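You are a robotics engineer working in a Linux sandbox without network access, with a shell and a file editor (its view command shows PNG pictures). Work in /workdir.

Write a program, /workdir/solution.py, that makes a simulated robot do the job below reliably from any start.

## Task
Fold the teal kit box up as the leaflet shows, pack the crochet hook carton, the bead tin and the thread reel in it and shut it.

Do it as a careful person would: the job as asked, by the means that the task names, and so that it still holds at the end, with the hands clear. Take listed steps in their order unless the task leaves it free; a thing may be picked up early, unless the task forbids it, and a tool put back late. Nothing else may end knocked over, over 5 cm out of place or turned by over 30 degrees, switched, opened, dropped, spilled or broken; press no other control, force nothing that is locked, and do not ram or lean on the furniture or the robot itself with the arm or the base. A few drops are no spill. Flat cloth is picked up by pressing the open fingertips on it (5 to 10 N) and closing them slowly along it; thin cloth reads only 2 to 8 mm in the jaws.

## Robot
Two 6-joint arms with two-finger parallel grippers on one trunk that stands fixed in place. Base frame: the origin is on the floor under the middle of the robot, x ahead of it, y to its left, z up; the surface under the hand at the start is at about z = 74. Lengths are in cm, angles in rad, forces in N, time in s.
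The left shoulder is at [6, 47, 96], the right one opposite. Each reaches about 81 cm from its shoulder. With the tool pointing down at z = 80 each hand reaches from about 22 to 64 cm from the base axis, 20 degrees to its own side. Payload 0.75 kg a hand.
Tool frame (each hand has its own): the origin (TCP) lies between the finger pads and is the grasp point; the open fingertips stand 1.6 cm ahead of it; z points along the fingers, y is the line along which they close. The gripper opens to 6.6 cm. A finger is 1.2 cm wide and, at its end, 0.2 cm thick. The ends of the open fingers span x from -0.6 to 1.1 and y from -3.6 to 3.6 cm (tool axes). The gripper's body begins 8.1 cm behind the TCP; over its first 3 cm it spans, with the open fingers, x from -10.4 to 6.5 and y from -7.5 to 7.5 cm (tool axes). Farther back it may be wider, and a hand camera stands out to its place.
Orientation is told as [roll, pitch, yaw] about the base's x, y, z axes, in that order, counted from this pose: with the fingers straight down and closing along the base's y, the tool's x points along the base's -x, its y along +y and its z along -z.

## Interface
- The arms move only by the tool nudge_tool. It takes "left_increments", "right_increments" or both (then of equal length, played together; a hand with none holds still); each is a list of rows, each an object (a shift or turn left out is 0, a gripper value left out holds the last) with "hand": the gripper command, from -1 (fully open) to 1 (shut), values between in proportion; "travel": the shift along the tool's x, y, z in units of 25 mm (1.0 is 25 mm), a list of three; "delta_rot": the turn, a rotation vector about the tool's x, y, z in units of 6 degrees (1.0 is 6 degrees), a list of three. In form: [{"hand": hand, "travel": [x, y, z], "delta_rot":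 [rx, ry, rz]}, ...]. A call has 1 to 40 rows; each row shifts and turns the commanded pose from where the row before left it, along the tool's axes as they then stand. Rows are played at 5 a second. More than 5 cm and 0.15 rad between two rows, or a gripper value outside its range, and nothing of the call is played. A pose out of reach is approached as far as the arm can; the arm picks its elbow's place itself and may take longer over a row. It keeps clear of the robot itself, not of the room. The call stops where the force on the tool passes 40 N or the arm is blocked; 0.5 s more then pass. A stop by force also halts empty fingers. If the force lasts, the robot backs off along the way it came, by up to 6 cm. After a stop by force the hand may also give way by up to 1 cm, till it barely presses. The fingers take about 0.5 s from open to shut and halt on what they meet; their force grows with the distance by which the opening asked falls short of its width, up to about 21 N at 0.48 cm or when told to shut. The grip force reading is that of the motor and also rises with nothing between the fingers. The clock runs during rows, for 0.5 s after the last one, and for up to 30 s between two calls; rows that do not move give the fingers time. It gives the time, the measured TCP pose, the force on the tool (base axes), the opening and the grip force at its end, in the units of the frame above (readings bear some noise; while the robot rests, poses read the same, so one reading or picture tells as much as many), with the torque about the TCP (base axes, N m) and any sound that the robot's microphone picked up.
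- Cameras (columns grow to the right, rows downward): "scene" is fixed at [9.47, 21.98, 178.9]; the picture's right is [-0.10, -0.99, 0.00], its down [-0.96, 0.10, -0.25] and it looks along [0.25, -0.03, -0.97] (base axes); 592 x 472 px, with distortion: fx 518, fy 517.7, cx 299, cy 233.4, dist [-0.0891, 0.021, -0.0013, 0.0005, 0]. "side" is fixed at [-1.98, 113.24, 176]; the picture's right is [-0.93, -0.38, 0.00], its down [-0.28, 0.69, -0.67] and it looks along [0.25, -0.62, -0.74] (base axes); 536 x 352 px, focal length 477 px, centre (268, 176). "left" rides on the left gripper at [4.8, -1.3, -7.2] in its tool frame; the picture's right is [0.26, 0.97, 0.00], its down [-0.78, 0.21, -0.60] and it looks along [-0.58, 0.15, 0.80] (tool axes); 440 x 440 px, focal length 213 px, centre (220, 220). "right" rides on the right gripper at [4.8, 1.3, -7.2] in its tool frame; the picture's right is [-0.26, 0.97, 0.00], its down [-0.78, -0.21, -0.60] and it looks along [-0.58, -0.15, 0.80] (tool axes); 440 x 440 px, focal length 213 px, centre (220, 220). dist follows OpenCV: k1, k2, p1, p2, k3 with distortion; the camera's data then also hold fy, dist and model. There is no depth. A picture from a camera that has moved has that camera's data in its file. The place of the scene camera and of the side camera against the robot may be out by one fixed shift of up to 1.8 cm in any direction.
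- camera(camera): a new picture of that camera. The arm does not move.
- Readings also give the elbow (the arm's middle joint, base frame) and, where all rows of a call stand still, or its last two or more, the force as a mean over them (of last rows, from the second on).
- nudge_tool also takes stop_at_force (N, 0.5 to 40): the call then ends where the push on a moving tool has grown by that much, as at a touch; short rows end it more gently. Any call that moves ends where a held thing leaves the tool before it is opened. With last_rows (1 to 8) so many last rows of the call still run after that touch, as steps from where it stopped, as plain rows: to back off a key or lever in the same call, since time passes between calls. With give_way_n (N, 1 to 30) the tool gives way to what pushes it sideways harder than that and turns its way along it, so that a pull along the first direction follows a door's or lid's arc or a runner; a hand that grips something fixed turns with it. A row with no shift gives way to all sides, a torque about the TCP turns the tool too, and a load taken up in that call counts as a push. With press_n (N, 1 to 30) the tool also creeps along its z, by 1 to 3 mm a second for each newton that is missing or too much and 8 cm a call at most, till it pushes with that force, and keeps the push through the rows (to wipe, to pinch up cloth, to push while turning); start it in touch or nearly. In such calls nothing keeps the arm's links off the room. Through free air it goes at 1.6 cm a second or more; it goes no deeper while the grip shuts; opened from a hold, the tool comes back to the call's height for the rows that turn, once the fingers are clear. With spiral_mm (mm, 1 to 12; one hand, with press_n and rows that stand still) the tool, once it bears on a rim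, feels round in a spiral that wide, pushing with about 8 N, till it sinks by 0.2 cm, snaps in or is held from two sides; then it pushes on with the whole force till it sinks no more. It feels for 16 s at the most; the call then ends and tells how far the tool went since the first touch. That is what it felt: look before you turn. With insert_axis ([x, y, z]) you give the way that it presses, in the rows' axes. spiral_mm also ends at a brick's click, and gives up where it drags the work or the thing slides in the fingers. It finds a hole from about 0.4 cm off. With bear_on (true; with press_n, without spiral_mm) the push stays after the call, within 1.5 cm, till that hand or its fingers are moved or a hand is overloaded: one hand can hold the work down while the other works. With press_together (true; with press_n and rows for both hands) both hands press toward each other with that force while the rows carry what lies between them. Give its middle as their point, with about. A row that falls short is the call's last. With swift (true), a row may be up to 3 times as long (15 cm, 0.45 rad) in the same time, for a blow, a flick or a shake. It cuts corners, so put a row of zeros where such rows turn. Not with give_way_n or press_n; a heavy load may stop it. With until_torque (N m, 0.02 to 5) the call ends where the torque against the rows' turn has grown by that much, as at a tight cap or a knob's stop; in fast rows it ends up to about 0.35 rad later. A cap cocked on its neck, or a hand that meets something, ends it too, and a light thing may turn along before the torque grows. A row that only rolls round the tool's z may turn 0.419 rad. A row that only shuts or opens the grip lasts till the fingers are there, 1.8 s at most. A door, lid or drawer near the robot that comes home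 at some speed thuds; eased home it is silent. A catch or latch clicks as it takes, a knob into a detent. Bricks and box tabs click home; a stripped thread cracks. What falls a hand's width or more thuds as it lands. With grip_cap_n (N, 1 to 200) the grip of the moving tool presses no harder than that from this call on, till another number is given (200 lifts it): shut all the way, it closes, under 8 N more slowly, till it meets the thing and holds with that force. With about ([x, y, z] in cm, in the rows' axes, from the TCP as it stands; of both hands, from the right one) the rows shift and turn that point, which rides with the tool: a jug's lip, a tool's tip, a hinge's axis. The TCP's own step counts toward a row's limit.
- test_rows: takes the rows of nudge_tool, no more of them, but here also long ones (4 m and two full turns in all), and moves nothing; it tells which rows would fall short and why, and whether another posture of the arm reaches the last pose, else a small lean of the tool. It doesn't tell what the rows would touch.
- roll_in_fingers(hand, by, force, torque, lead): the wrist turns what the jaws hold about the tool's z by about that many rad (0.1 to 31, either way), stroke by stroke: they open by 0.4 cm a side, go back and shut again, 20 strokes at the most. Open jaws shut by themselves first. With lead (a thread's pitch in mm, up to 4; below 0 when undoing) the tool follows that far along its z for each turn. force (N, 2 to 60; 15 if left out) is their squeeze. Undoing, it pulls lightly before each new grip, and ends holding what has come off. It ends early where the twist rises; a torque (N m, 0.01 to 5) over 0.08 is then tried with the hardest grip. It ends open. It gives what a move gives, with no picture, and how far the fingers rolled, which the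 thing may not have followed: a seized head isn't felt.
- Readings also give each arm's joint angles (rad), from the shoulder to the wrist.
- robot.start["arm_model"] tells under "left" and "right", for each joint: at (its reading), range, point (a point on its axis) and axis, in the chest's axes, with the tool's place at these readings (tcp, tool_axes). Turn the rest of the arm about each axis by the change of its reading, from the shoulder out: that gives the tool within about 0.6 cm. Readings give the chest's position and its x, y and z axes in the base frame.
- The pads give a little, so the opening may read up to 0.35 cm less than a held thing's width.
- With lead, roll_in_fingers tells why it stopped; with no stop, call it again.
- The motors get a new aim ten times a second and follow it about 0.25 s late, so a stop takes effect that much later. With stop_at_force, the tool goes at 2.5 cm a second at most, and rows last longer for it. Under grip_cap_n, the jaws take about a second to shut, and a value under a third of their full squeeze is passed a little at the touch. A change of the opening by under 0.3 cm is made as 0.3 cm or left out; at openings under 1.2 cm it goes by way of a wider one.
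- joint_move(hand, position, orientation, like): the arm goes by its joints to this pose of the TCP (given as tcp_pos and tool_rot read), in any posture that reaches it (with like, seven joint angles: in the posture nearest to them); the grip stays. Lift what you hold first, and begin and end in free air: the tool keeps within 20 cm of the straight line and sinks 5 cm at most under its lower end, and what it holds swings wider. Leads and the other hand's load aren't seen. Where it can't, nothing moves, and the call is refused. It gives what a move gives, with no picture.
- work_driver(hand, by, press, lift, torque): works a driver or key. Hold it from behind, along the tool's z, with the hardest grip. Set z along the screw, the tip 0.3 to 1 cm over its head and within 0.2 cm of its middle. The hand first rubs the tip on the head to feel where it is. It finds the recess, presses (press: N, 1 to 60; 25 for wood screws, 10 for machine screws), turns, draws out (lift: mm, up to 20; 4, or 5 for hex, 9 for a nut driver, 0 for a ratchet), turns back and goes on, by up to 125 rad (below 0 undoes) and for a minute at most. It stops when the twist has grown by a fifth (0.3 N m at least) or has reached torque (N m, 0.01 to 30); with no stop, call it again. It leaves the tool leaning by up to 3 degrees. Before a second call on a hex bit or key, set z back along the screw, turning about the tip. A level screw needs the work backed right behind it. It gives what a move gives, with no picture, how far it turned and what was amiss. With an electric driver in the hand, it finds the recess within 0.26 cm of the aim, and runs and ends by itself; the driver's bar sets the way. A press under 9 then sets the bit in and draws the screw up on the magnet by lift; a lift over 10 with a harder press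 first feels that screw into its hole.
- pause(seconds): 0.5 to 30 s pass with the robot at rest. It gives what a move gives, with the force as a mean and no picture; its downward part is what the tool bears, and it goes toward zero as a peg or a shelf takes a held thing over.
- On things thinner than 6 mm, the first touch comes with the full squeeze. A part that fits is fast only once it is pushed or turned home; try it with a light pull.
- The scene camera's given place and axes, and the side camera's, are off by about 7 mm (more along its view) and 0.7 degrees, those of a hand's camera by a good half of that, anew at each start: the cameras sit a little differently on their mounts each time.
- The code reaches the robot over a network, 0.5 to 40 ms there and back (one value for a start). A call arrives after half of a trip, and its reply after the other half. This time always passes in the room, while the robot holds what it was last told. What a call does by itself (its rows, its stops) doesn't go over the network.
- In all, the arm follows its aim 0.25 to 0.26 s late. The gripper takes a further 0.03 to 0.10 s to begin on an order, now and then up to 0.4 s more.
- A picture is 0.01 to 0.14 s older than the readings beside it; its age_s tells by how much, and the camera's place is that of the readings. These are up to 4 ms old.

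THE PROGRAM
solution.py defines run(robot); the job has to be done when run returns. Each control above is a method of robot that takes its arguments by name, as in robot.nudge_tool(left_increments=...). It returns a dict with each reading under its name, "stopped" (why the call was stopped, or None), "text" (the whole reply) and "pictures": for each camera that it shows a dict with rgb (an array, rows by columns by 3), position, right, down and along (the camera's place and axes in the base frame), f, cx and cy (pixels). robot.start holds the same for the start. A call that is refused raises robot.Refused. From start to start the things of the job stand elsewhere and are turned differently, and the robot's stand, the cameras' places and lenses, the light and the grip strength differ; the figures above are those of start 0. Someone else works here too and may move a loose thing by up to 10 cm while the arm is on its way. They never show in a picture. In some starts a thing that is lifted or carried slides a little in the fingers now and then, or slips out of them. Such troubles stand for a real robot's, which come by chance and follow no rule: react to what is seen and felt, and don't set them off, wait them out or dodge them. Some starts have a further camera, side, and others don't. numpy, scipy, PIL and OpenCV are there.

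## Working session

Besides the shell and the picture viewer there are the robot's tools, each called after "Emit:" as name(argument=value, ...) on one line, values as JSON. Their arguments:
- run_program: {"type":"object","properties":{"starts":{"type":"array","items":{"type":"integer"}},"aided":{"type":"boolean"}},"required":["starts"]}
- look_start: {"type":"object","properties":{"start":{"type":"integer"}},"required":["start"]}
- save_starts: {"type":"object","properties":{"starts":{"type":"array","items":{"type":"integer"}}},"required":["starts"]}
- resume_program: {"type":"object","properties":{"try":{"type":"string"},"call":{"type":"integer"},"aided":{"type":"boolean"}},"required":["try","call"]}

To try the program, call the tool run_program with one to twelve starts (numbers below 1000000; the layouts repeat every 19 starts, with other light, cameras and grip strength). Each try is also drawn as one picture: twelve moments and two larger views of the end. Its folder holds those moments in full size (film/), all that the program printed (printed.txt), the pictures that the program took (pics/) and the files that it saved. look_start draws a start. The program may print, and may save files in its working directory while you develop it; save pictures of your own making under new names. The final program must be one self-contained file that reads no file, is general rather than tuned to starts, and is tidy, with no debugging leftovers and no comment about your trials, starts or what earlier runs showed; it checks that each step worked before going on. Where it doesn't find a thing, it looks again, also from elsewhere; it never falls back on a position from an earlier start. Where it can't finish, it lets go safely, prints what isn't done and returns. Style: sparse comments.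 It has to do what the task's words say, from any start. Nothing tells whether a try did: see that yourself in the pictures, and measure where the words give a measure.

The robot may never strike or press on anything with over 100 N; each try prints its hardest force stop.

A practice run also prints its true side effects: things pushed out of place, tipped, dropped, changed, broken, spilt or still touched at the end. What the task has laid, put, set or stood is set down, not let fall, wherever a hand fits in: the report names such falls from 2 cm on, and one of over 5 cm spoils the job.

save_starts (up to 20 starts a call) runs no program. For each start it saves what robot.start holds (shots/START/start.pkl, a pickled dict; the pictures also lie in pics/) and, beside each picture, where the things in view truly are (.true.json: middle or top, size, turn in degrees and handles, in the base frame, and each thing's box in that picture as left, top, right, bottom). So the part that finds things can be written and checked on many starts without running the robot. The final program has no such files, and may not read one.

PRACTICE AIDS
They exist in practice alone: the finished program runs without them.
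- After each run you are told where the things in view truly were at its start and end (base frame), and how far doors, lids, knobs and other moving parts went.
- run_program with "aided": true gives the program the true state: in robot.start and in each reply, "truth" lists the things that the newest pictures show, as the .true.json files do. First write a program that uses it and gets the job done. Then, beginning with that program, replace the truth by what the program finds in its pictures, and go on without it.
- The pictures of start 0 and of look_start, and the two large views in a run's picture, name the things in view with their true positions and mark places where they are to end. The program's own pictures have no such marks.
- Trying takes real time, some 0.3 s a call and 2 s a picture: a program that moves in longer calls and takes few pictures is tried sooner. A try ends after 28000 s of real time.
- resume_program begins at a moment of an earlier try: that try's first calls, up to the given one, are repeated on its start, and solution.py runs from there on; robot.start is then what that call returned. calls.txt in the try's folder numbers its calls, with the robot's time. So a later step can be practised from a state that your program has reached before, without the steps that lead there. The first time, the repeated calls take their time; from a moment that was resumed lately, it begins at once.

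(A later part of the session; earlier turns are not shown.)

```bash
cd /workdir && cut -c1-200 runs/050_start8/trace.txt | grep -v "\. travel" | awk '$1>=68 && $1<=240' | head -190
```

```text
 68   . carry  R3 (2.27 -47.63 0.11) g4.10/9 F[-1, 1, 8]  box [44.6, 20.3, 74.1] 4.0 t0
 69   . carry  R1 (2.26 -47.68 0.11) g5.18/0 F[0, -1, 1]  box [44.6, 20.3, 74.1] 4.0 t0
 70   . carry  R5 (2.53 -47.96 7.20) g5.18/0 F[-1, 0, -7]  box [44.6, 20.3, 74.1] 4.0 t0
 70 -- calls 33  box [44.6, 20.3, 74.1] 4.0 t0
 70 == 2 fold one side
 73   SEE l q0.00 0.00 0 (44.5 20.5 5) d(-0.08 0.20 1.1) 
 73 lever_up near side
 75   . lever_up  L7 (-11.15 1.29 -0.03) g6.50/0 F[3, -4, 15]  box [44.6, 20.3, 74.1] 4.0 t0
 76   . lever_up  L1 (-11.11 1.29 -0.06) g6.56/0 F[-5, 5, 17]  box [44.6, 20.3, 74.1] 4.0 t0
 77   . lever_up  L1 (-11.12 1.26 -0.06) g6.59/0 F[-4, 5, 17]  box [44.6, 20.3, 74.1] 4.0 t0
 78   . lever_up  L1 (-11.13 1.27 -0.05) g6.59/0 F[-7, 6, 18]  box [44.6, 20.3, 74.1] 4.0 t0
 79   . lever_up  L2 (-10.87 1.33 -0.07) g6.05/9 F[-11, 7, 20]  box [44.6, 20.3, 74.1] 4.0 t0
 80   . lever_up  L12 (-9.42 1.31 1.98) g5.70/4 F[-15, 5, 22] ns=48 box [45.1, 20.0, 74.1] 3.0 t0
 81   . lever_up  L14 (-10.91 1.04 7.15) g6.59/0 F[0, 0, -8] ns=19 box [45.0, 19.9, 74.1] 3.0 t0
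 82   SEE l q0.00 0.00 3 (44.8 20.4 4) d(-0.22 0.49 0.5) ns 19~3[19] nfe 1~2[-0] nbe 0~7[0]
 82 lever_up near side
 84   . lever_up  L9 (-10.88 1.18 0.01) g6.59/0 F[0, -2, 16] ns=19 box [45.0, 19.9, 74.1] 3.0 t0
 85   . lever_up  L2 (-10.58 1.21 -0.01) g5.79/9 F[-8, 3, 16] ns=19 box [44.9, 20.0, 74.1] 3.0 t0
 86   . lever_up  L9 (-9.10 1.26 1.87) g5.15/6 F[-17, 6, 20] ns=69 box [45.3, 19.9, 74.1] 2.0 t0
 87   . lever_up  L4 (-8.47 1.10 1.85) g5.15/7 F[-22, 7, 30] ns=68 box [46.0, 19.8, 74.1] 2.0 t0
 88   . lever_up  L14 (-10.82 0.93 7.13) g6.40/0 F[1, 0, -8] ns=34 box [45.3, 19.8, 74.1] 2.0 t0
 89   SEE l q0.00 0.00 2 (45.1 20.3 3) d(-0.25 0.49 1.0) ns 36~2[34] nfe 1~2[-0] nbe 1~11[0]
 89 lever_up near side
 91   . lever_up  L10 (-10.45 1.09 -0.00) g6.37/0 F[5, -8, 21] ns=34 box [45.3, 19.8, 74.1] 2.0 t0
 92   . lever_up  L4 (-9.86 1.14 0.05) g5.02/1 F[-10, 4, 19] ns=40 box [45.2, 19.8, 74.1] 2.0 t0
 93   . lever_up  L4 (-9.22 1.12 0.02) g3.71/0 F[-10, 4, 17] ns=58 box [45.2, 19.8, 74.1] 2.0 t0
 94   . lever_up  L4 (-8.65 1.16 0.03) g2.40/0 F[-11, 6, 19] ns=72 box [45.1, 19.8, 74.1] 2.0 t0
 95   . lever_up  L4 (-8.49 1.14 -0.01) g2.08/0 F[-10, 6, 19] ns=76 box [45.1, 19.8, 74.1] 2.0 t0
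 96   . lever_up  L9 (-7.42 1.10 0.54) g1.41/0 F[-18, 6, 22] ns=122 box [45.7, 19.7, 74.1] 1.0 t0
 97   . lever_up  L4 (-7.06 1.13 0.44) g0.32/1 F[-2, 1, 2] ns=133 nfe=-1 nbe=-1 box [46.0, 19.7, 74.1] 2.0 t0 >> stopped in row 4 (left hand): the held thing left the tool; the commanded pose is now t
 98   . lever_up  L3 (-7.09 1.17 0.20) g0.35/0 F[4, -7, 25] ns=138 nfe=-1 nbe=-1 box [46.1, 19.7, 74.1] 2.0 t0
 99   . lever_up  L14 (-10.28 1.10 7.34) g6.59/0 F[0, 1, -7] ns=76 nfe=-1 nbe=-1 fs=1 box [46.4, 19.8, 74.1] 2.0 t0
100   SEE l q0.00 0.01 4 (45.5 20.2 3) d(-0.92 0.42 0.9) ns 84~2[76] nfe 5~5[-1] nbe 1~13[-1]
102   SEE l q0.00 0.01 8 (45.8 20.2 3) d(-0.60 0.36 0.6) nfe 8~3[-1] nbe -1~1[-1]
102 overbend near side 1.6
104   . overbend  L11 (-7.85 1.02 0.10) g6.59/1 F[4, -6, 14] ns=76 nfe=-1 nbe=-1 fs=1 box [46.3, 19.8, 74.1] 2.0 t0
105   . overbend  L23 (-4.51 1.17 0.74) g1.44/2 F[-4, 3, 3] fw=1 ns=148 nfe=-21 nbe=-21 ffe=1 box [47.5, 20.1, 74.1] 3.0 t0 >> stopped in row 17 (left hand): the held thing left the tool; the commande
106   . overbend  L10 (-4.37 1.18 0.54) g1.47/0 F[2, -5, 32] fw=1 ns=151 nfe=-30 nbe=-30 ffe=1 box [47.5, 20.1, 74.1] 3.0 t0
107   . overbend  L14 (-4.64 1.10 1.27) g3.62/0 F[-3, 1, 6] ns=112 nfe=-11 nbe=-11 ffe=1 box [48.1, 20.0, 74.1] 3.0 t0 >> stopped in row 3 (left hand): the force on the tool passed its limit at 42 N (
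108   . overbend  L14 (-7.65 0.55 7.19) g6.56/0 F[0, 0, -8] ns=86 nfe=-11 nbe=-11 box [47.4, 19.7, 74.1] 3.0 t0
109   SEE l q0.01 0.00 21 (47.1 20.2 3) d(-0.31 0.49 -0.0) ns 86~1[86] nfe -8~2[-11] nbe -1~8[-11]
111   SEE l q0.01 0.00 2 (47.2 20.1 3) d(-0.25 0.37 0.2) nbe -3~2[-11]
111 -- calls 41 ns=86 nfe=-11 nbe=-11 ffe=1 box [47.4, 19.7, 74.1] 3.0 t0
111 == 3 fold the other side
111 slide_box [39.0, 19.0] 1.5
113   . slide_box  L2 (-8.97 4.14 3.07) g3.97/0 F[1, -1, 5] ns=86 nfe=-11 nbe=-11 box [47.4, 19.7, 74.1] 3.0 t0
114   . slide_box  L1 (-8.96 4.19 2.93) g0.06/33 F[-2, 2, 6] ns=89 nfe=-11 nbe=-11 box [46.8, 19.6, 74.1] 2.0 t0
115   . slide_box  L7 (-16.42 4.08 3.43) g0.06/33 F[7, -6, -8] ns=88 nfe=-11 nbe=-11 box [39.1, 18.7, 74.4] -1.0 t1
116   . slide_box  L6 (-16.47 3.89 9.43) g3.97/0 F[0, 0, -8] ns=86 nfe=-11 nbe=-11 box [39.0, 18.7, 74.1] -1.0 t0
118   SEE l q0.00 0.00 2 (38.9 18.7 -0) d(-0.08 -0.02 0.8) ns 87~1[86]
120   SEE l q0.00 0.00 1 (38.8 18.9 -0) d(-0.18 0.16 0.7) 
120 lever_up far side
122   . lever_up  L7 (11.31 2.18 -0.12) g6.56/0 F[0, -1, 18] ns=86 nbe=-11 box [39.0, 18.7, 74.1] -1.0 t0
123   . lever_up  L1 (11.28 2.19 -0.13) g6.59/1 F[16, -9, 7] ns=86 nbe=-11 box [39.0, 18.7, 74.1] -1.0 t0
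124   . lever_up  L1 (11.21 2.22 -0.14) g6.53/0 F[16, -8, 6] ns=86 nbe=-11 box [39.0, 18.7, 74.1] -1.0 t0
125   . lever_up  L1 (11.20 2.23 -0.13) g6.53/0 F[16, -8, 6] ns=86 nbe=-11 box [39.0, 18.7, 74.1] -1.0 t0
126   . lever_up  L2 (10.80 2.27 -0.14) g6.11/5 F[16, -8, 5] ns=86 nbe=-11 box [38.8, 18.7, 74.1] 0.0 t0
127   . lever_up  L12 (9.48 2.30 1.84) g5.22/0 F[-4, 3, 20] ns=85 nbe=-11 fs=8 box [38.3, 18.6, 74.1] 1.0 t0
128   . lever_up  L14 (11.32 2.11 7.07) g6.59/0 F[0, 0, -7] ns=85 nbe=-11 fs=8 box [38.5, 18.5, 74.1] 1.0 t0
129   SEE l q0.00 0.00 4 (38.5 18.8 1) d(-0.01 0.28 0.2) fs 3~5[8] ffe 2~3[0] fbe -3~8[0]
131   SEE l q0.00 0.00 2 (38.4 18.8 1) d(-0.09 0.30 0.2) fs 7~3[8] ffe 1~2[0] fbe -0~3[0]
131 lever_up far side
133   . lever_up  L8 (11.20 2.21 -0.11) g6.56/0 F[8, -6, 20] ns=85 nbe=-11 fs=8 box [38.5, 18.5, 74.1] 1.0 t0
134   . lever_up  L1 (11.12 2.23 -0.14) g6.59/0 F[16, -9, 5] ns=85 nbe=-11 fs=8 box [38.5, 18.6, 74.1] 1.0 t0
135   . lever_up  L1 (11.08 2.25 -0.12) g6.56/0 F[14, -8, 6] ns=85 nbe=-11 fs=8 box [38.4, 18.6, 74.1] 1.0 t0
136   . lever_up  L1 (11.09 2.27 -0.13) g6.56/0 F[15, -7, 6] ns=85 nbe=-11 fs=8 box [38.4, 18.6, 74.1] 1.0 t0
137   . lever_up  L2 (10.65 2.27 -0.12) g6.08/4 F[15, -7, 7] ns=85 nbe=-11 fs=8 box [38.2, 18.5, 74.1] 1.0 t0
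138   . lever_up  L12 (9.54 2.32 1.85) g5.09/0 F[4, 0, 16] ns=85 nbe=-11 fs=49 box [37.3, 18.5, 74.1] 3.0 t0
139   . lever_up  L14 (11.22 2.13 7.16) g6.43/0 F[2, 1, -7] ns=85 nbe=-11 fs=19 box [37.6, 18.5, 74.1] 3.0 t0
140   SEE l q0.00 0.00 7 (37.8 18.8 3) d(0.18 0.26 -0.3) fs 23~3[19] ffe -0~2[0] fbe 3~8[0]
140 lever_up far side
142   . lever_up  L9 (10.74 2.32 -0.06) g6.37/0 F[6, -5, 17] ns=85 nbe=-11 fs=19 box [37.5, 18.6, 74.1] 3.0 t0
143   . lever_up  L4 (9.97 2.50 -0.03) g5.41/5 F[15, -7, 5] ns=85 nbe=-11 fs=20 box [37.0, 18.7, 74.1] 3.0 t0
144   . lever_up  L9 (9.22 2.40 1.77) g4.70/7 F[3, 1, 18] ns=84 nbe=-11 fs=63 box [36.6, 18.7, 74.1] 3.0 t0
145   . lever_up  L4 (9.16 2.39 1.82) g4.70/7 F[10, 0, 21] ns=84 nbe=-11 fs=64 box [36.5, 18.6, 74.1] 3.0 t0
146   . lever_up  L14 (10.91 2.15 7.27) g6.59/0 F[0, -1, -6] ns=84 nbe=-11 fs=27 box [36.7, 18.6, 74.1] 4.0 t0
147   SEE l q0.00 0.00 6 (37.1 18.8 4) d(0.42 0.19 -0.4) fs 36~2[27] ffe -1~2[0] fbe 11~10[0]
147 lever_up far side
149   . lever_up  L10 (10.16 2.39 -0.07) g6.53/0 F[-4, 3, 18] ns=84 nbe=-11 fs=27 box [36.6, 18.6, 74.1] 4.0 t0
150   . lever_up  L4 (9.66 2.43 0.01) g5.63/4 F[14, -7, 5] ns=84 nbe=-11 fs=29 box [36.5, 18.6, 74.1] 4.0 t0
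151   . lever_up  L9 (8.75 2.41 1.70) g4.54/0 F[5, -2, 15] ns=84 nbe=-11 fs=78 box [36.1, 18.6, 74.1] 4.0 t0
152   . lever_up  L4 (8.20 2.39 1.21) g3.04/0 F[-2, 2, 4] ns=84 nbe=-11 fs=99 box [36.1, 18.6, 74.1] 4.0 t0 >> stopped in row 4 (left hand): the held thing left the tool; the commanded pose is now the
153   . lever_up  L3 (8.11 2.35 1.12) g2.85/0 F[9, -1, 18] ns=84 nbe=-11 fs=101 box [36.1, 18.6, 74.1] 4.0 t0
154   . lever_up  L4 (7.38 2.33 0.52) g1.12/0 F[8, 1, 18] ns=84 nfe=-11 nbe=-11 fs=120 box [36.0, 18.6, 74.1] 4.0 t0
155   . lever_up  L4 (7.08 2.35 0.22) g0.22/0 F[6, 3, 19] ns=84 nfe=-11 nbe=-11 fs=134 box [35.9, 18.6, 74.1] 4.0 t0
156   . lever_up  L14 (10.21 1.97 7.06) g6.56/0 F[0, -1, -7] ns=84 nbe=-11 fs=70 box [35.8, 18.3, 74.1] 4.0 t0
157   SEE l q0.01 0.01 3 (36.9 18.8 4) d(1.14 0.55 0.3) fs 83~0[70] ffe 3~2[0] fbe 11~13[-0]
159   BLIND l q0.01 0.23 26 (36.9 18.8 4) d(1.14 0.55 0.3) fbe 11~13[-0]
159   BLIND l q0.02 0.19 17 (36.9 18.8 4) d(1.14 0.55 0.3) fbe 11~13[-0]
161   BLIND l q0.01 0.17 7 (36.9 18.8 4) d(1.14 0.55 0.3) fbe 11~13[-0]
161   BLIND l q0.01 0.18 6 (36.9 18.8 4) d(1.14 0.55 0.3) fbe 11~13[-0]
163   BLIND l q0.01 0.16 50 (36.9 18.8 4) d(1.14 0.55 0.3) fbe 11~13[-0]
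163   BLIND l q0.01 0.16 50 (36.9 18.8 4) d(1.14 0.55 0.3) fbe 11~13[-0]
165   BLIND l q0.01 0.16 5 (36.9 18.8 4) d(1.14 0.55 0.3) fbe 11~13[-0]
165   BLIND l q0.01 0.18 5 (36.9 18.8 4) d(1.14 0.55 0.3) fbe 11~13[-0]
167   BLIND l q0.01 0.15 7 (36.9 18.8 4) d(1.14 0.55 0.3) fbe 11~13[-0]
167   SEE l q0.01 0.06 17 (35.2 18.5 6) d(-0.59 0.22 1.6) fbe -5~2[-0]
167 overbend far side 1.6
169   . overbend  L11 (7.35 2.36 -0.03) g6.53/0 F[9, -6, 19] ns=84 nbe=-11 box [31.9, 18.4, 74.1] 3.0 t0
170   . overbend  L23 (4.64 2.37 0.54) g1.34/0 F[4, 1, 26] ns=84 nfe=-11 nbe=-11 fs=24 fbe=1 box [31.6, 18.4, 74.1] 5.0 t0
171   . overbend  L14 (7.67 1.98 7.05) g6.56/0 F[-1, -1, -8] ns=84 nbe=-11 fs=24 fbe=1 box [31.4, 18.0, 74.1] 4.0 t0
172   SEE l q0.02 0.00 6 (35.8 18.5 5) d(4.43 0.51 1.1) fs 94~0[24] ffe -4~2[0] fbe 0~7[1]
174   BLIND l q0.05 0.46 51 (35.8 18.5 5) d(4.43 0.51 1.1) fbe 0~7[1]
174   BLIND l q0.03 0.47 20 (35.8 18.5 5) d(4.43 0.51 1.1) fbe 0~7[1]
176   BLIND l q0.03 0.42 14 (35.8 18.5 5) d(4.43 0.51 1.1) fbe 0~7[1]
176   BLIND l q0.03 0.28 10 (35.8 18.5 5) d(4.43 0.51 1.1) fbe 0~7[1]
178   BLIND l q0.02 0.61 88 (35.8 18.5 5) d(4.43 0.51 1.1) fbe 0~7[1]
178   BLIND l q0.02 0.63 106 (35.8 18.5 5) d(4.43 0.51 1.1) fbe 0~7[1]
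180   BLIND l q0.03 0.34 8 (35.8 18.5 5) d(4.43 0.51 1.1) fbe 0~7[1]
180   BLIND l q0.03 0.35 7 (35.8 18.5 5) d(4.43 0.51 1.1) fbe 0~7[1]
182   BLIND l q0.01 0.38 96 (35.8 18.5 5) d(4.43 0.51 1.1) fbe 0~7[1]
182   BLIND l q0.01 0.37 76 (35.8 18.5 5) d(4.43 0.51 1.1) fbe 0~7[1]
184   BLIND l q0.03 0.22 3 (35.8 18.5 5) d(4.43 0.51 1.1) fbe 0~7[1]
184   BLIND l q0.03 0.22 3 (35.8 18.5 5) d(4.43 0.51 1.1) fbe 0~7[1]
188   BLIND l q0.02 0.44 57 (30.0 19.5 5) d(-1.40 1.50 1.1) fbe 0~7[1]
188   BLIND l q0.02 0.45 42 (30.0 19.5 5) d(-1.40 1.50 1.1) fbe 0~7[1]
190   BLIND l q0.04 0.54 30 (30.0 19.5 5) d(-1.40 1.50 1.1) fbe 0~7[1]
190   BLIND l q0.04 0.52 33 (30.0 19.5 5) d(-1.40 1.50 1.1) fbe 0~7[1]
192   BLIND l q0.02 0.58 82 (30.0 19.5 5) d(-1.40 1.50 1.1) fbe 0~7[1]
192   BLIND l q0.02 0.58 80 (30.0 19.5 5) d(-1.40 1.50 1.1) fbe 0~7[1]
194   BLIND l q0.01 0.31 20 (30.0 19.5 5) d(-1.40 1.50 1.1) fbe 0~7[1]
194   BLIND l q0.01 0.32 22 (30.0 19.5 5) d(-1.40 1.50 1.1) fbe 0~7[1]
196   SEE l q0.01 0.01 1 (33.7 17.9 6) d(2.32 -0.13 2.4) fbe -4~2[1]
196 -- calls 85 ns=84 nfe=-11 nbe=-11 fs=24 fbe=1 box [31.4, 18.0, 74.1] 4.0 t0
196 == 4 crease the inner wall
196 slide_box [39.0, 19.0] 2.5
198   . slide_box  L2 (-9.05 4.31 3.31) g3.97/0 F[1, -2, 5] ns=75 nfe=-11 nbe=-11 fs=24 fbe=1 box [31.4, 18.0, 74.1] 4.0 t0
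199   . slide_box  L1 (-9.09 4.35 3.16) g0.00/26 F[0, 0, 4] ns=75 nfe=-11 nbe=-11 fs=24 fbe=1 box [31.4, 18.0, 74.1] 4.0 t0
200   . slide_box  L7 (-2.95 5.67 3.40) g0.00/26 F[-7, 7, 3] ns=75 nfe=-11 nbe=-11 fs=24 fbe=1 box [31.4, 18.0, 74.1] 4.0 t0
201   . slide_box  L6 (-2.62 5.66 9.50) g4.00/0 F[0, -1, -7] ns=75 nfe=-11 nbe=-11 fs=24 fbe=1 box [31.4, 18.0, 74.1] 4.0 t0
203   BLIND l q0.02 0.46 74 (39.0 19.0 0) d(7.60 1.00 -4.0) ns 87~2[75] fbe -4~2[1]
203   BLIND l q0.02 0.46 66 (39.0 19.0 0) d(7.60 1.00 -4.0) ns 87~2[75] fbe -4~2[1]
205   BLIND l q0.03 0.35 29 (39.0 19.0 0) d(7.60 1.00 -4.0) ns 87~2[75] fbe -4~2[1]
205   BLIND l q0.03 0.29 23 (39.0 19.0 0) d(7.60 1.00 -4.0) ns 87~2[75] fbe -4~2[1]
207   BLIND l q0.04 0.42 185 (39.0 19.0 0) d(7.60 1.00 -4.0) ns 87~2[75] fbe -4~2[1]
207   BLIND l q0.02 0.43 195 (39.0 19.0 0) d(7.60 1.00 -4.0) ns 87~2[75] fbe -4~2[1]
209   BLIND l q0.02 0.36 31 (39.0 19.0 0) d(7.60 1.00 -4.0) ns 87~2[75] fbe -4~2[1]
209   BLIND l q0.02 0.36 29 (39.0 19.0 0) d(7.60 1.00 -4.0) ns 87~2[75] fbe -4~2[1]
211   BLIND l q0.01 0.22 77 (39.0 19.0 0) d(7.60 1.00 -4.0) ns 87~2[75] fbe -4~2[1]
211   BLIND l q0.01 0.21 79 (39.0 19.0 0) d(7.60 1.00 -4.0) ns 87~2[75] fbe -4~2[1]
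213   SEE l q0.02 0.12 7 (34.9 17.6 12) d(3.54 -0.36 8.5) ns 87~2[75] fbe -7~1[1]
215   . slide_box  L2 (-8.99 4.39 3.24) g4.00/0 F[1, -2, 5] ns=75 nfe=-11 nbe=-11 fs=24 fbe=1 box [31.4, 18.0, 74.1] 4.0 t0
216   . slide_box  L1 (-9.03 4.47 3.07) g0.00/26 F[0, 0, 5] ns=75 nfe=-11 nbe=-11 fs=24 fbe=1 box [31.4, 18.0, 74.1] 4.0 t0
217   . slide_box  L7 (-3.34 6.48 3.50) g0.00/26 F[-8, 6, 3] ns=75 nfe=-11 nbe=-11 fs=24 fbe=1 box [31.4, 18.0, 74.1] 4.0 t0
218   . slide_box  L6 (-3.26 6.53 9.58) g4.00/0 F[0, 0, -8] ns=75 nfe=-11 nbe=-11 fs=24 fbe=1 box [31.4, 18.0, 74.1] 4.0 t0
220   BLIND l q0.02 0.40 74 (39.0 19.0 0) d(7.60 1.00 -4.0) ns 87~3[75]
220   BLIND l q0.03 0.45 47 (39.0 19.0 0) d(7.60 1.00 -4.0) ns 87~3[75]
222   BLIND l q0.03 0.34 33 (39.0 19.0 0) d(7.60 1.00 -4.0) ns 87~3[75]
222   BLIND l q0.03 0.32 31 (39.0 19.0 0) d(7.60 1.00 -4.0) ns 87~3[75]
224   BLIND l q0.03 0.37 171 (39.0 19.0 0) d(7.60 1.00 -4.0) ns 87~3[75]
224   BLIND l q0.03 0.35 166 (39.0 19.0 0) d(7.60 1.00 -4.0) ns 87~3[75]
226   BLIND l q0.02 0.35 31 (39.0 19.0 0) d(7.60 1.00 -4.0) ns 87~3[75]
226   BLIND l q0.02 0.35 33 (39.0 19.0 0) d(7.60 1.00 -4.0) ns 87~3[75]
228   BLIND l q0.01 0.11 75 (39.0 19.0 0) d(7.60 1.00 -4.0) ns 87~3[75]
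228   BLIND l q0.01 0.08 79 (39.0 19.0 0) d(7.60 1.00 -4.0) ns 87~3[75]
230   SEE l q0.02 0.12 9 (35.1 18.0 12) d(3.74 0.04 7.7) ns 87~3[75]
232   . slide_box  L2 (-8.86 4.65 3.42) g4.00/0 F[2, -2, 6] ns=75 nfe=-11 nbe=-11 fs=24 fbe=1 box [31.4, 18.0, 74.1] 4.0 t0
233   . slide_box  L1 (-8.87 4.67 3.29) g0.00/26 F[1, 0, 4] ns=75 nfe=-11 nbe=-11 fs=24 fbe=1 box [31.4, 18.0, 74.1] 4.0 t0
234   . slide_box  L7 (-3.73 6.18 3.56) g0.00/26 F[-8, 7, 3] ns=75 nfe=-11 nbe=-11 fs=24 fbe=1 box [31.4, 18.0, 74.1] 4.0 t0
235   . slide_box  L6 (-3.64 6.19 9.61) g4.00/0 F[0, 0, -7] ns=75 nfe=-11 nbe=-11 fs=24 fbe=1 box [31.4, 18.0, 74.1] 4.0 t0
237   BLIND l q0.03 0.37 88 (39.0 19.0 0) d(7.60 1.00 -4.0) ns 87~4[75]
237   BLIND l q0.04 0.39 69 (39.0 19.0 0) d(7.60 1.00 -4.0) ns 87~4[75]
239   BLIND l q0.03 0.33 32 (39.0 19.0 0) d(7.60 1.00 -4.0) ns 87~4[75]
239   BLIND l q0.03 0.34 27 (39.0 19.0 0) d(7.60 1.00 -4.0) ns 87~4[75]
```

```bash
cd /workdir && cat core.py data.py | head -80; python3 rl.py 050_start8 4 100 102 109 157 159 161 167 172 | head
```

```text
import glob,pickle,json
for f in sorted(glob.glob('/workdir/src/[a-z]_*.py')): exec(compile(open(f).read(),f,'exec'))
R0=np.diag([-1.,1,-1])
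def R_of(rpy): return Rotation.from_euler('xyz',rpy).as_matrix()@R0
import data
def pic_of(d):
    a=d['cam']; return Picture(a,d['pic'],inverse(a,vec(*d['r'][a+'_tcp_pos']),R_of(d['r'][a+'_tool_rot'])) if a in SHOULDER else None)
def new_tracker():
    T=Tracker()
    T.mounts={'left':(vec(4.8,-1.3,-7.2),np.array([[.2564,.9666,0],[-.7757,.206,-.5965],[-.5766,.1527,.8026]])),'right':(vec(4.8,1.3,-7.2),np.array([[-.2564,.9666,0],[-.7757,-.206,-.5965],[-.5766,-.1527,.8026]]))}
    for a,(p,R) in T.mounts.items(): u,_,v=np.linalg.svd(R); T.mounts[a]=p,u@v
    return T
def overlay(T,p,k=2):
    m=cv2.resize(p.render(*T.sight(p,T.state),T.folds()),None,fx=k,fy=k,interpolation=cv2.INTER_LINEAR)>.5; im=cv2.resize(p.rgb[...,::-1],None,fx=k,fy=k,interpolation=cv2.INTER_CUBIC)
    im[m^(cv2.erode(m.astype(np.uint8),np.ones((3,3)))>0)]=(0,0,255); return im
np.set_printoptions(linewidth=200,suppress=True)
from xlib import *
import glob
exec(open('vis.py').read())
NAMES={'left side':'near side','right side':'far side','left front ear':'near front ear','right front ear':'far front ear','left back ear':'near back ear','right back ear':'far back ear','front wall':'front','wall top':'top','inner wall':'inner','back wall':'back','lid':'lid','lid flap':'flap','left lid wing':'near wing','right lid wing':'far wing'}
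def state_of(T,static=False):
    b=T['box']; s=dict(x=b['centre'][0],y=b['centre'][1],yaw=b['yaw'])
    ax=[np.degrees(np.arctan2(-t['axis'][0]*g,t['axis'][1]*g)) for k,g in (('left side',1),('right side',-1)) for t in [T.get(k)] if t and t['n']==b['n']]
    if ax and abs(np.mean(ax)-s['yaw'])<1: s['yaw']=(np.mean(ax)*3+s['yaw'])/4
    piv={'left side':(-8.6,0),'right side':(8.6,0),'front wall':(0,-8.45),'back wall':(0,8.45),'box':(0,0)}
    if abs(T.get('back wall',{}).get('now',0))<2: piv.update({'lid':(0,13.85),'lid flap':(0,30.1)})
    Q=[(piv[k],t.get('pivot',t['centre'])[:2]) for k,t in T.items() if k in piv and (t['n']==b['n'] or static)]
    if len(Q)>3:
        m,w=np.array([q[0] for q in Q]),np.array([q[1] for q in Q]); a,c=m-m.mean(0),w-w.mean(0); th=np.arctan2((a[:,0]*c[:,1]-a[:,1]*c[:,0]).sum(),(a*c).sum())
        s['yaw']=np.degrees(th); s['x'],s['y']=w.mean(0)-rv2R([0,0,th])[:2,:2]@m.mean(0)
    for k,v in NAMES.items(): s[v]=T[k]['now'] if k in T else 0
    return s
def items(run,T=None):
    T=dict(T or {}); out=[]; last=None
    for r in pickle.load(open(glob.glob('runs/%03d_*'%run if isinstance(run,int) else 'runs/'+run)[0]+'/log.pkl','rb')):
        for t in r.get('truth') or []: T[t['name'].replace('teal kit box ','').replace('teal kit ','')]=dict(t,n=r['n'])
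        if 'left_tcp_pos' in r: last=r
        for c,p in (r.get('pictures') or {}).items():
            if 'box' in T: out.append(dict(run=run,n=r['n'],cam=c,pic=p,s=state_of(T),r=last,T=dict(T)))
    return out
def shots():
    out=[]
    for k in range(19):
        st=pickle.load(open(f'shots/{k}/start.pkl','rb')); T={}
        for f in glob.glob(f'shots/{k}/pics/*.true.json'):
            for t in json.load(open(f))['things']: T[t['name'].replace('teal kit box ','').replace('teal kit ','')]=dict(t,n=0)
        for c,p in st['pictures'].items(): out.append(dict(run=-k,n=0,cam=c,pic=p,s=state_of(T,1),r=st,T=T))
    return out
def overlay(v,s,k=2):
    m=cv2.resize(render(v,s),None,fx=k,fy=k,interpolation=cv2.INTER_LINEAR)>.5; im=cv2.resize(v.rgb[...,::-1],None,fx=k,fy=k,interpolation=cv2.INTER_CUBIC)
    e=m^(cv2.erode(m.astype(np.uint8),np.ones((3,3)))>0); im[e]=(0,0,255); return im
100 True [0.01 0.   5.55]
102 True [0.   0.01 6.45]
109 True [ 0.01  0.   20.9 ]
157 True [0.01 0.02 5.09]
159 False [ 0.01  0.23 25.95]
161 False [0.01 0.17 6.86]
167 False [0.01 0.15 7.08]
172 True [0.02 0.   5.68]
```

View /workdir/v/m.png

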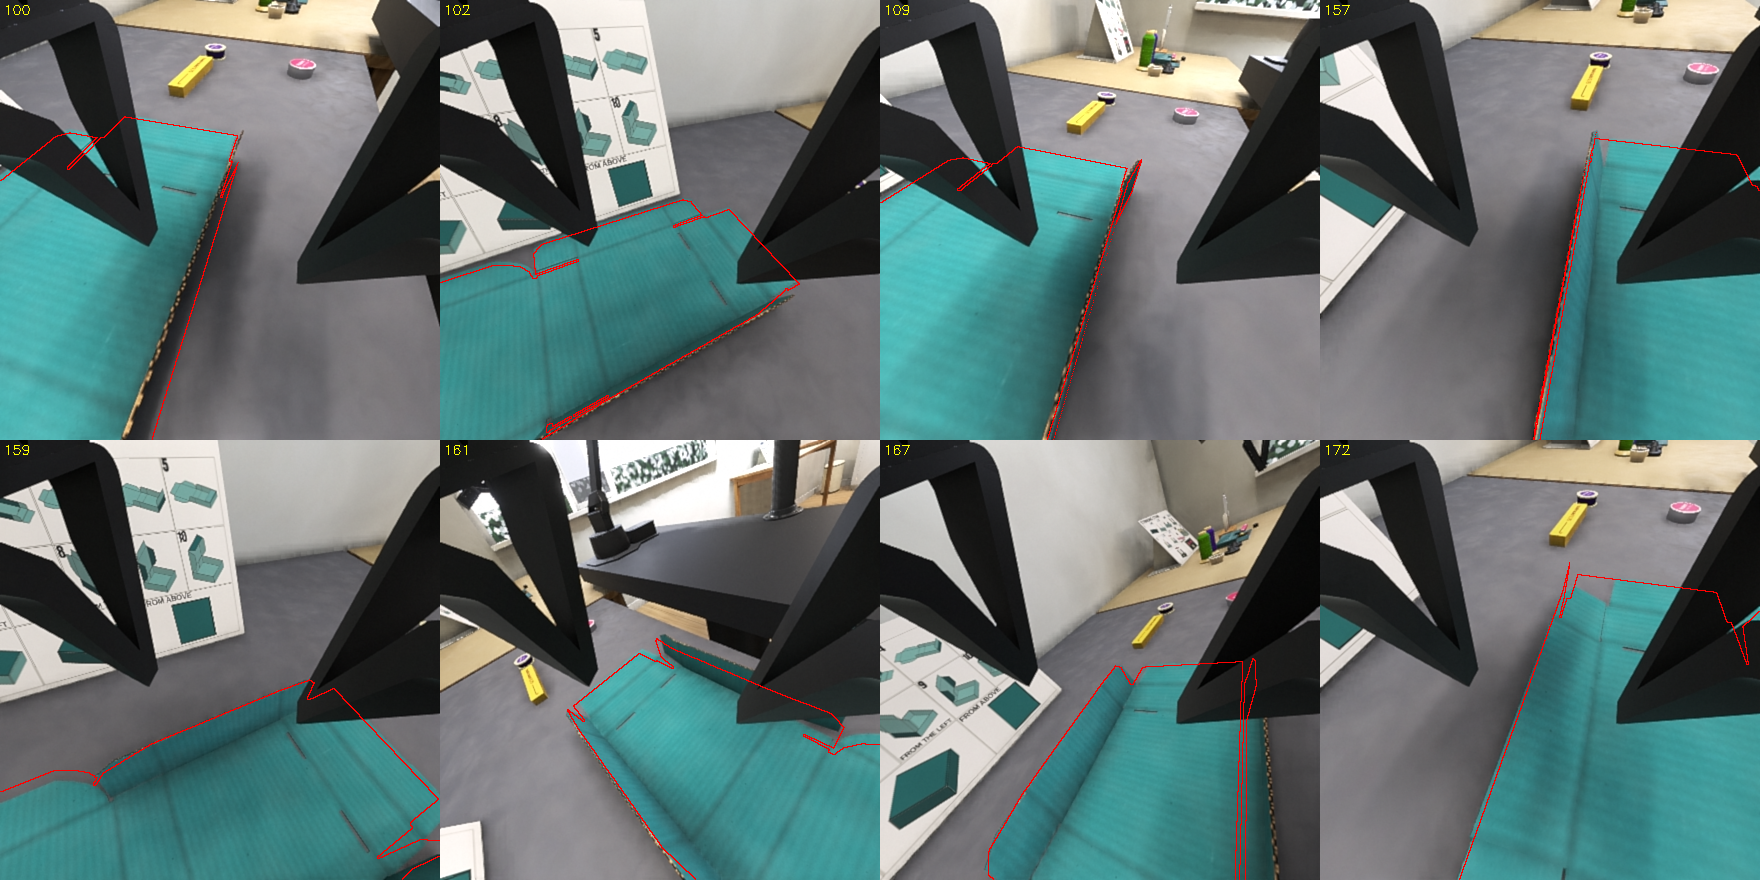

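```bash
cd /workdir && cut -c1-220 runs/050_start8/trace.txt | grep "\. travel" | awk '$1>=156 && $1<=170' | head -20; echo; grep -h ">>" runs/050_start*/trace.txt | cut -c1-260 | grep -v "held thing left" | head -40
```

```text
158   . travel  L10 (3.87 3.05 19.69) g6.56/0 F[11, -7, -1] ns=84 nfe=-11 nbe=-11 fs=70 box [35.8, 18.3, 74.1] 4.0 t0
160   . travel  L18 (3.97 8.19 18.73) g6.56/0 F[10, -5, -1] ns=84 nfe=-11 nbe=-11 fs=70 box [35.8, 18.3, 74.1] 4.0 t0
162   . travel  L34 (-1.15 2.02 18.80) g6.56/0 F[8, -9, -1] ns=84 nfe=-11 nbe=-11 fs=70 box [35.8, 18.3, 74.1] 4.0 t0
164   . travel  L18 (-0.73 7.04 18.06) g6.56/0 F[9, -7, -2] ns=84 nfe=-11 nbe=-11 fs=70 box [35.8, 18.3, 74.1] 4.0 t0
166   . travel  L10 (-4.72 5.62 16.54) g6.56/0 F[6, -8, -2] ns=84 nfe=-11 nbe=-11 fs=70 box [35.8, 18.3, 74.1] 4.0 t0
168   . travel  L11 (7.46 2.05 6.30) g6.56/0 F[1, -1, 4] ns=84 nfe=-11 nbe=-11 fs=70 box [35.8, 18.3, 74.1] 4.0 t0

157   . lever_up  L4 (-9.07 0.94 2.12) g4.91/2 F[2, -2, 0] ns=58 fs=82 ffe=-7 fbe=-7 box [40.4, 18.7, 74.1] 0.0 t0 >> stopped in row 4 (left hand): the force on the tool passed its limit at 40 N (the readings are from after the 
174   . overbend  L23 (-4.76 1.12 1.08) g1.34/3 F[11, -6, 3] fw=1 ns=148 nfe=-17 nbe=-17 fs=82 ffe=-7 fbe=-7 box [41.8, 18.4, 74.1] -3.0 t0 >> stopped in row 16 (left hand): the force on the tool passed its limit at 40 N (the readings are from after the
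175   . overbend  L11 (-4.48 1.07 0.91) g1.58/2 F[-4, 4, 4] fw=1 ns=151 nfe=-29 nbe=-29 fs=82 ffe=-7 fbe=-7 box [42.0, 18.4, 74.1] -3.0 t0 >> stopped in row 6 (left hand): the force on the tool passed its limit at 40 N (the readings are from after the 
177   . overbend  L14 (-4.18 0.96 1.31) g3.04/0 F[-13, 7, 5] ns=120 nfe=-11 nbe=-11 fs=82 ffe=-7 fbe=-7 box [43.0, 18.2, 74.1] -2.0 t0 >> stopped in row 2 (left hand): the force on the tool passed its limit at 40 N (the readings are from after the 
184   . overbend  L23 (-4.82 1.00 1.11) g1.21/3 F[13, -8, 4] fw=1 ns=154 nfe=-30 nbe=-30 fs=82 ffe=-7 fbe=-7 box [44.5, 18.3, 74.1] 0.0 t0 >> stopped in row 15 (left hand): the force on the tool passed its limit at 40 N (the readings are from after the
185   . overbend  L12 (-4.36 0.97 0.91) g1.49/3 F[14, -7, 2] ns=156 nfe=-43 nbe=-43 fs=82 ffe=-7 fbe=-7 box [44.8, 18.3, 74.1] 0.0 t0 >> stopped in row 5 (left hand): the force on the tool passed its limit at 40 N (the readings are from after the 
281   .   L11 (-0.53 21.45 0.44) g0.85/0 F[-2, 2, -2] iw=30 ns=87 nfe=-37 fbe=-7 box [39.9, 0.5, 74.1] 2.0 t0 >> stopped in row 2 (left hand): the force on the tool passed its limit at 40 N (the readings are from after the 
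284   . travel  R40 (-20.74 -27.58 9.22) g1.60/0 F[7, 8, -6] iw=30 ns=87 nfe=-36 nbe=-37 fs=81 fbe=-7 box [39.9, 0.5, 74.1] 2.0 t0 >> right hand out of reach, approached as far as the arm can: row 2 (row 2: the arm would meet the robot's body; 
285   . travel  R40 (-25.65 -34.96 11.68) g1.60/0 F[6, 9, -4] iw=30 ns=87 nfe=-36 nbe=-37 fs=81 fbe=-7 box [39.9, 0.5, 74.1] 2.0 t0 >> right hand out of reach, approached as far as the arm can: row 3 (row 3: the arm would meet the robot's body; 
287   .   R4 (-25.73 -35.10 11.70) g3.10/0 F[3, 8, -5] iw=30 ns=87 nfe=-36 nbe=-37 fs=81 fbe=-7 box [39.9, 0.5, 74.1] 2.0 t0 >> right hand out of reach, approached as far as the arm can: row 1 (row 1: the arm would meet the robot's body; 
288   .   R4 (-25.70 -35.13 11.74) g3.10/0 F[6, 8, -1] iw=30 ns=87 nfe=-36 nbe=-37 fs=81 fbe=-7 box [39.9, 0.5, 74.1] 2.0 t0 >> right hand out of reach, approached as far as the arm can: row 3 (row 3: the arm would meet the robot's body; 
289   .   R2 (-25.71 -35.14 11.73) g3.10/0 F[7, 9, -2] iw=30 ns=87 nfe=-36 nbe=-37 fs=81 fbe=-7 box [39.9, 0.5, 74.1] 2.0 t0 >> right hand out of reach, approached as far as the arm can: row 1 (row 1: the arm would meet the robot's body; 
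290   . travel  R40 (-25.71 -35.17 11.71) g3.10/0 F[6, 8, -2] iw=30 ns=87 nfe=-36 nbe=-37 fs=81 fbe=-7 box [39.9, 0.5, 74.1] 2.0 t0 >> right hand out of reach, approached as far as the arm can: row 1 (row 1: the arm would meet the robot's body; 
291   . travel  R40 (-25.72 -35.18 11.70) g3.10/0 F[5, 8, -2] iw=30 ns=87 nfe=-36 nbe=-37 fs=81 fbe=-7 box [39.9, 0.5, 74.1] 2.0 t0 >> right hand out of reach, approached as far as the arm can: row 1 (row 1: the arm would meet the robot's body; 
293   .   R4 (-25.73 -35.22 11.69) g4.60/0 F[3, 5, -4] iw=30 ns=87 nfe=-36 nbe=-37 fs=81 fbe=-7 box [39.9, 0.5, 74.1] 2.0 t0 >> right hand out of reach, approached as far as the arm can: row 3 (row 3: the arm would meet the robot's body; 
294   .   R2 (-25.73 -35.22 11.69) g4.60/0 F[2, 5, -4] iw=30 ns=87 nfe=-36 nbe=-37 fs=81 fbe=-7 box [39.9, 0.5, 74.1] 2.0 t0 >> right hand out of reach, approached as far as the arm can: row 1 (row 1: the arm would meet the robot's body; 
295   .   R2 (-25.73 -35.24 11.68) g4.60/0 F[4, 5, -4] iw=30 ns=87 nfe=-36 nbe=-37 fs=81 fbe=-7 box [39.9, 0.5, 74.1] 2.0 t0 >> right hand out of reach, approached as far as the arm can: row 1 (row 1: the arm would meet the robot's body; 
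297   . travel  R40 (-25.74 -35.26 11.68) g4.60/0 F[2, 4, -4] iw=30 ns=87 nfe=-36 nbe=-37 box [39.9, 0.5, 74.1] 2.0 t0 >> right hand out of reach, approached as far as the arm can: row 1 (row 1: the arm would meet the robot's body; 
298   . travel  R40 (-25.75 -35.27 11.68) g4.60/0 F[2, 4, -4] iw=30 ns=87 nfe=-36 nbe=-37 box [39.9, 0.5, 74.1] 2.0 t0 >> right hand out of reach, approached as far as the arm can: row 1 (row 1: the arm would meet the robot's body; 
 96   . lever_up  L4 (-7.28 0.87 0.78) g0.34/2 F[6, -5, 2] ns=138 nfe=-2 nbe=-2 box [41.4, 21.3, 74.1] -29.0 t0 >> stopped in row 4 (left hand): the force on the tool passed its limit at 42 N (the readings are from after the 
 98   . lever_up  L14 (-7.20 0.84 0.87) g1.44/0 F[-9, 5, 6] ns=124 box [41.6, 21.2, 74.1] -29.0 t0 >> stopped in row 2 (left hand): the force on the tool passed its limit at 43 N (the readings are from after the 
105   . overbend  L23 (-4.59 0.81 1.11) g1.34/4 F[-1, 1, 6] ns=151 nfe=-22 nbe=-22 ffe=1 box [42.3, 21.1, 74.1] -27.0 t0 >> stopped in row 16 (left hand): the force on the tool passed its limit at 40 N (the readings are from after the
106   . overbend  L11 (-4.37 0.79 0.97) g1.58/2 F[-4, 1, 3] ns=153 nfe=-39 nbe=-39 ffe=1 box [42.5, 21.0, 74.1] -27.0 t0 >> stopped in row 6 (left hand): the force on the tool passed its limit at 40 N (the readings are from after the 
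214   . overbend  L23 (4.93 2.26 1.04) g1.65/3 F[-1, 0, 3] ns=87 nfe=-25 nbe=-25 fs=149 ffe=-20 fbe=-20 box [34.4, 17.7, 74.1] 10.0 t0 >> stopped in row 16 (left hand): the force on the tool passed its limit at 40 N (the readings are from after the
323   . twist_ear  R35 (6.56 -12.15 3.27) g1.30/33 F[1, 0, 1] fw=2 t=1 iw=30 bw=-1 nbe=-25 fs=94 ffe=-2 box [37.9, -0.3, 74.1] -2.0 t0 >> stopped in row 14 (right hand): the arm was blocked; the commanded pose is now the measured one
324   . twist_ear  L26 (-0.20 22.69 0.40) g0.00/26 F[1, 2, 3] R26 (6.05 -11.77 3.40) g1.34/32 F[2, 2, 2] fw=2 t=1 iw=30 nbe=-25 fs=94 ffe=-2 box [37.7, 0.3, 74.2] -4.0 t0 >> stopped in row 4 (right hand): the arm was blocked; the commanded pose is now the meas
325   . twist_ear  L27 (-0.17 22.74 0.40) g0.00/26 F[-3, 2, 4] R27 (6.05 -11.69 3.42) g1.36/33 F[3, 2, 1] fw=2 t=1 iw=30 nbe=-25 fs=96 ffe=-2 box [37.8, 0.4, 74.2] -4.0 t0 >> stopped in row 5 (right hand): the arm was blocked; the commanded pose is now the mea
326   . twist_ear  L34 (-0.10 22.79 0.46) g0.00/0 F[-1, 2, 1] R34 (5.80 -11.13 3.13) g0.83/33 F[9, 11, 0] fw=2 t=1 iw=29 bw=-6 l=4 nw=1 nfe=84 nbe=-24 fs=95 ffe=-2 box [40.7, 2.7, 74.3] -17.0 t1 >> stopped in row 3 (left hand): the force on the tool passed its
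327   . twist_ear  L36 (-0.20 22.59 0.40) g0.00/0 F[0, -2, 3] R36 (5.62 -9.81 3.71) g0.24/33 F[10, 17, 0] fw=1 t=1 iw=29 bw=-1 l=1 nfe=84 nbe=-24 fs=80 ffe=38 box [41.5, 2.5, 74.1] -16.0 t0 >> stopped in row 8 (right hand): the arm was blocked; the commanded p
134   . overbend  L23 (-4.44 0.88 0.80) g1.27/5 F[11, -6, 4] ns=152 nfe=-26 nbe=-27 ffe=1 box [46.5, 22.2, 74.1] -21.0 t0 >> stopped in row 20 (left hand): the force on the tool passed its limit at 40 N (the readings are from after the
143   . overbend  L14 (-4.44 1.12 0.89) g1.96/0 F[6, -3, 6] fw=1 ns=141 nfe=-21 nbe=-21 box [47.5, 22.2, 74.1] -20.0 t0 >> stopped in row 2 (left hand): the force on the tool passed its limit at 40 N (the readings are from after the 
214   . overbend  L6 (4.89 2.45 0.71) g1.60/2 F[2, -2, 3] fw=1 ns=87 nfe=-21 nbe=-21 fs=146 ffe=-23 fbe=-23 box [34.8, 19.6, 74.1] 5.0 t0 >> stopped in row 6 (left hand): the force on the tool passed its limit at 40 N (the readings are from after the 
107   . overbend  L14 (-4.64 1.10 1.27) g3.62/0 F[-3, 1, 6] ns=112 nfe=-11 nbe=-11 ffe=1 box [48.1, 20.0, 74.1] 3.0 t0 >> stopped in row 3 (left hand): the force on the tool passed its limit at 42 N (the readings are from after the 
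299   . travel  L8 (-11.26 4.83 9.42) g4.00/0 F[-6, 6, 1] ns=75 nfe=-11 nbe=-11 fs=24 fbe=1 box [31.4, 18.0, 74.1] 4.0 t0 >> left hand out of reach, approached as far as the arm can: row 8 (row 8: the arm would meet the robot's body; s
301   . slide_box  L2 (-10.87 3.68 6.37) g4.00/0 F[-1, 1, 5] ns=75 nfe=-11 nbe=-11 fs=24 fbe=1 box [31.4, 18.0, 74.1] 4.0 t0 >> left hand out of reach, approached as far as the arm can: row 1 (row 1: the arm would meet the robot's body; s
302   . slide_box  L2 (-10.88 3.68 6.36) g4.00/0 F[-1, 1, 4] ns=75 nfe=-11 nbe=-11 fs=24 fbe=1 box [31.4, 18.0, 74.1] 4.0 t0 >> left hand out of reach, approached as far as the arm can: row 1 (row 1: the arm would meet the robot's body; s
303   . slide_box  L2 (-10.88 3.69 6.35) g4.00/0 F[-1, 1, 6] ns=75 nfe=-11 nbe=-11 fs=24 fbe=1 box [31.4, 18.0, 74.1] 4.0 t0 >> left hand out of reach, approached as far as the arm can: row 1 (row 1: the arm would meet the robot's body; s
304   . slide_box  L2 (-10.93 3.76 6.25) g0.00/26 F[-1, 2, 2] ns=75 nfe=-11 nbe=-11 fs=24 fbe=1 box [31.4, 18.0, 74.1] 4.0 t0 >> left hand out of reach, approached as far as the arm can: row 1 (row 1: the arm would meet the robot's body; s
318   . travel  L8 (-10.86 4.67 9.47) g4.00/0 F[-6, 8, 1] ns=68 nfe=-8 nbe=-8 fs=24 fbe=1 box [30.8, 18.0, 74.1] 4.0 t0 >> left hand out of reach, approached as far as the arm can: row 7 (row 7: the arm would meet the robot's body; s
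319   . travel  L2 (-11.40 4.05 8.07) g4.00/0 F[-2, 1, 4] ns=68 nfe=-8 nbe=-8 fs=24 fbe=1 box [30.8, 18.0, 74.1] 4.0 t0 >> left hand out of reach, approached as far as the arm can: row 2 (row 2: the arm would meet the robot's body; s
```

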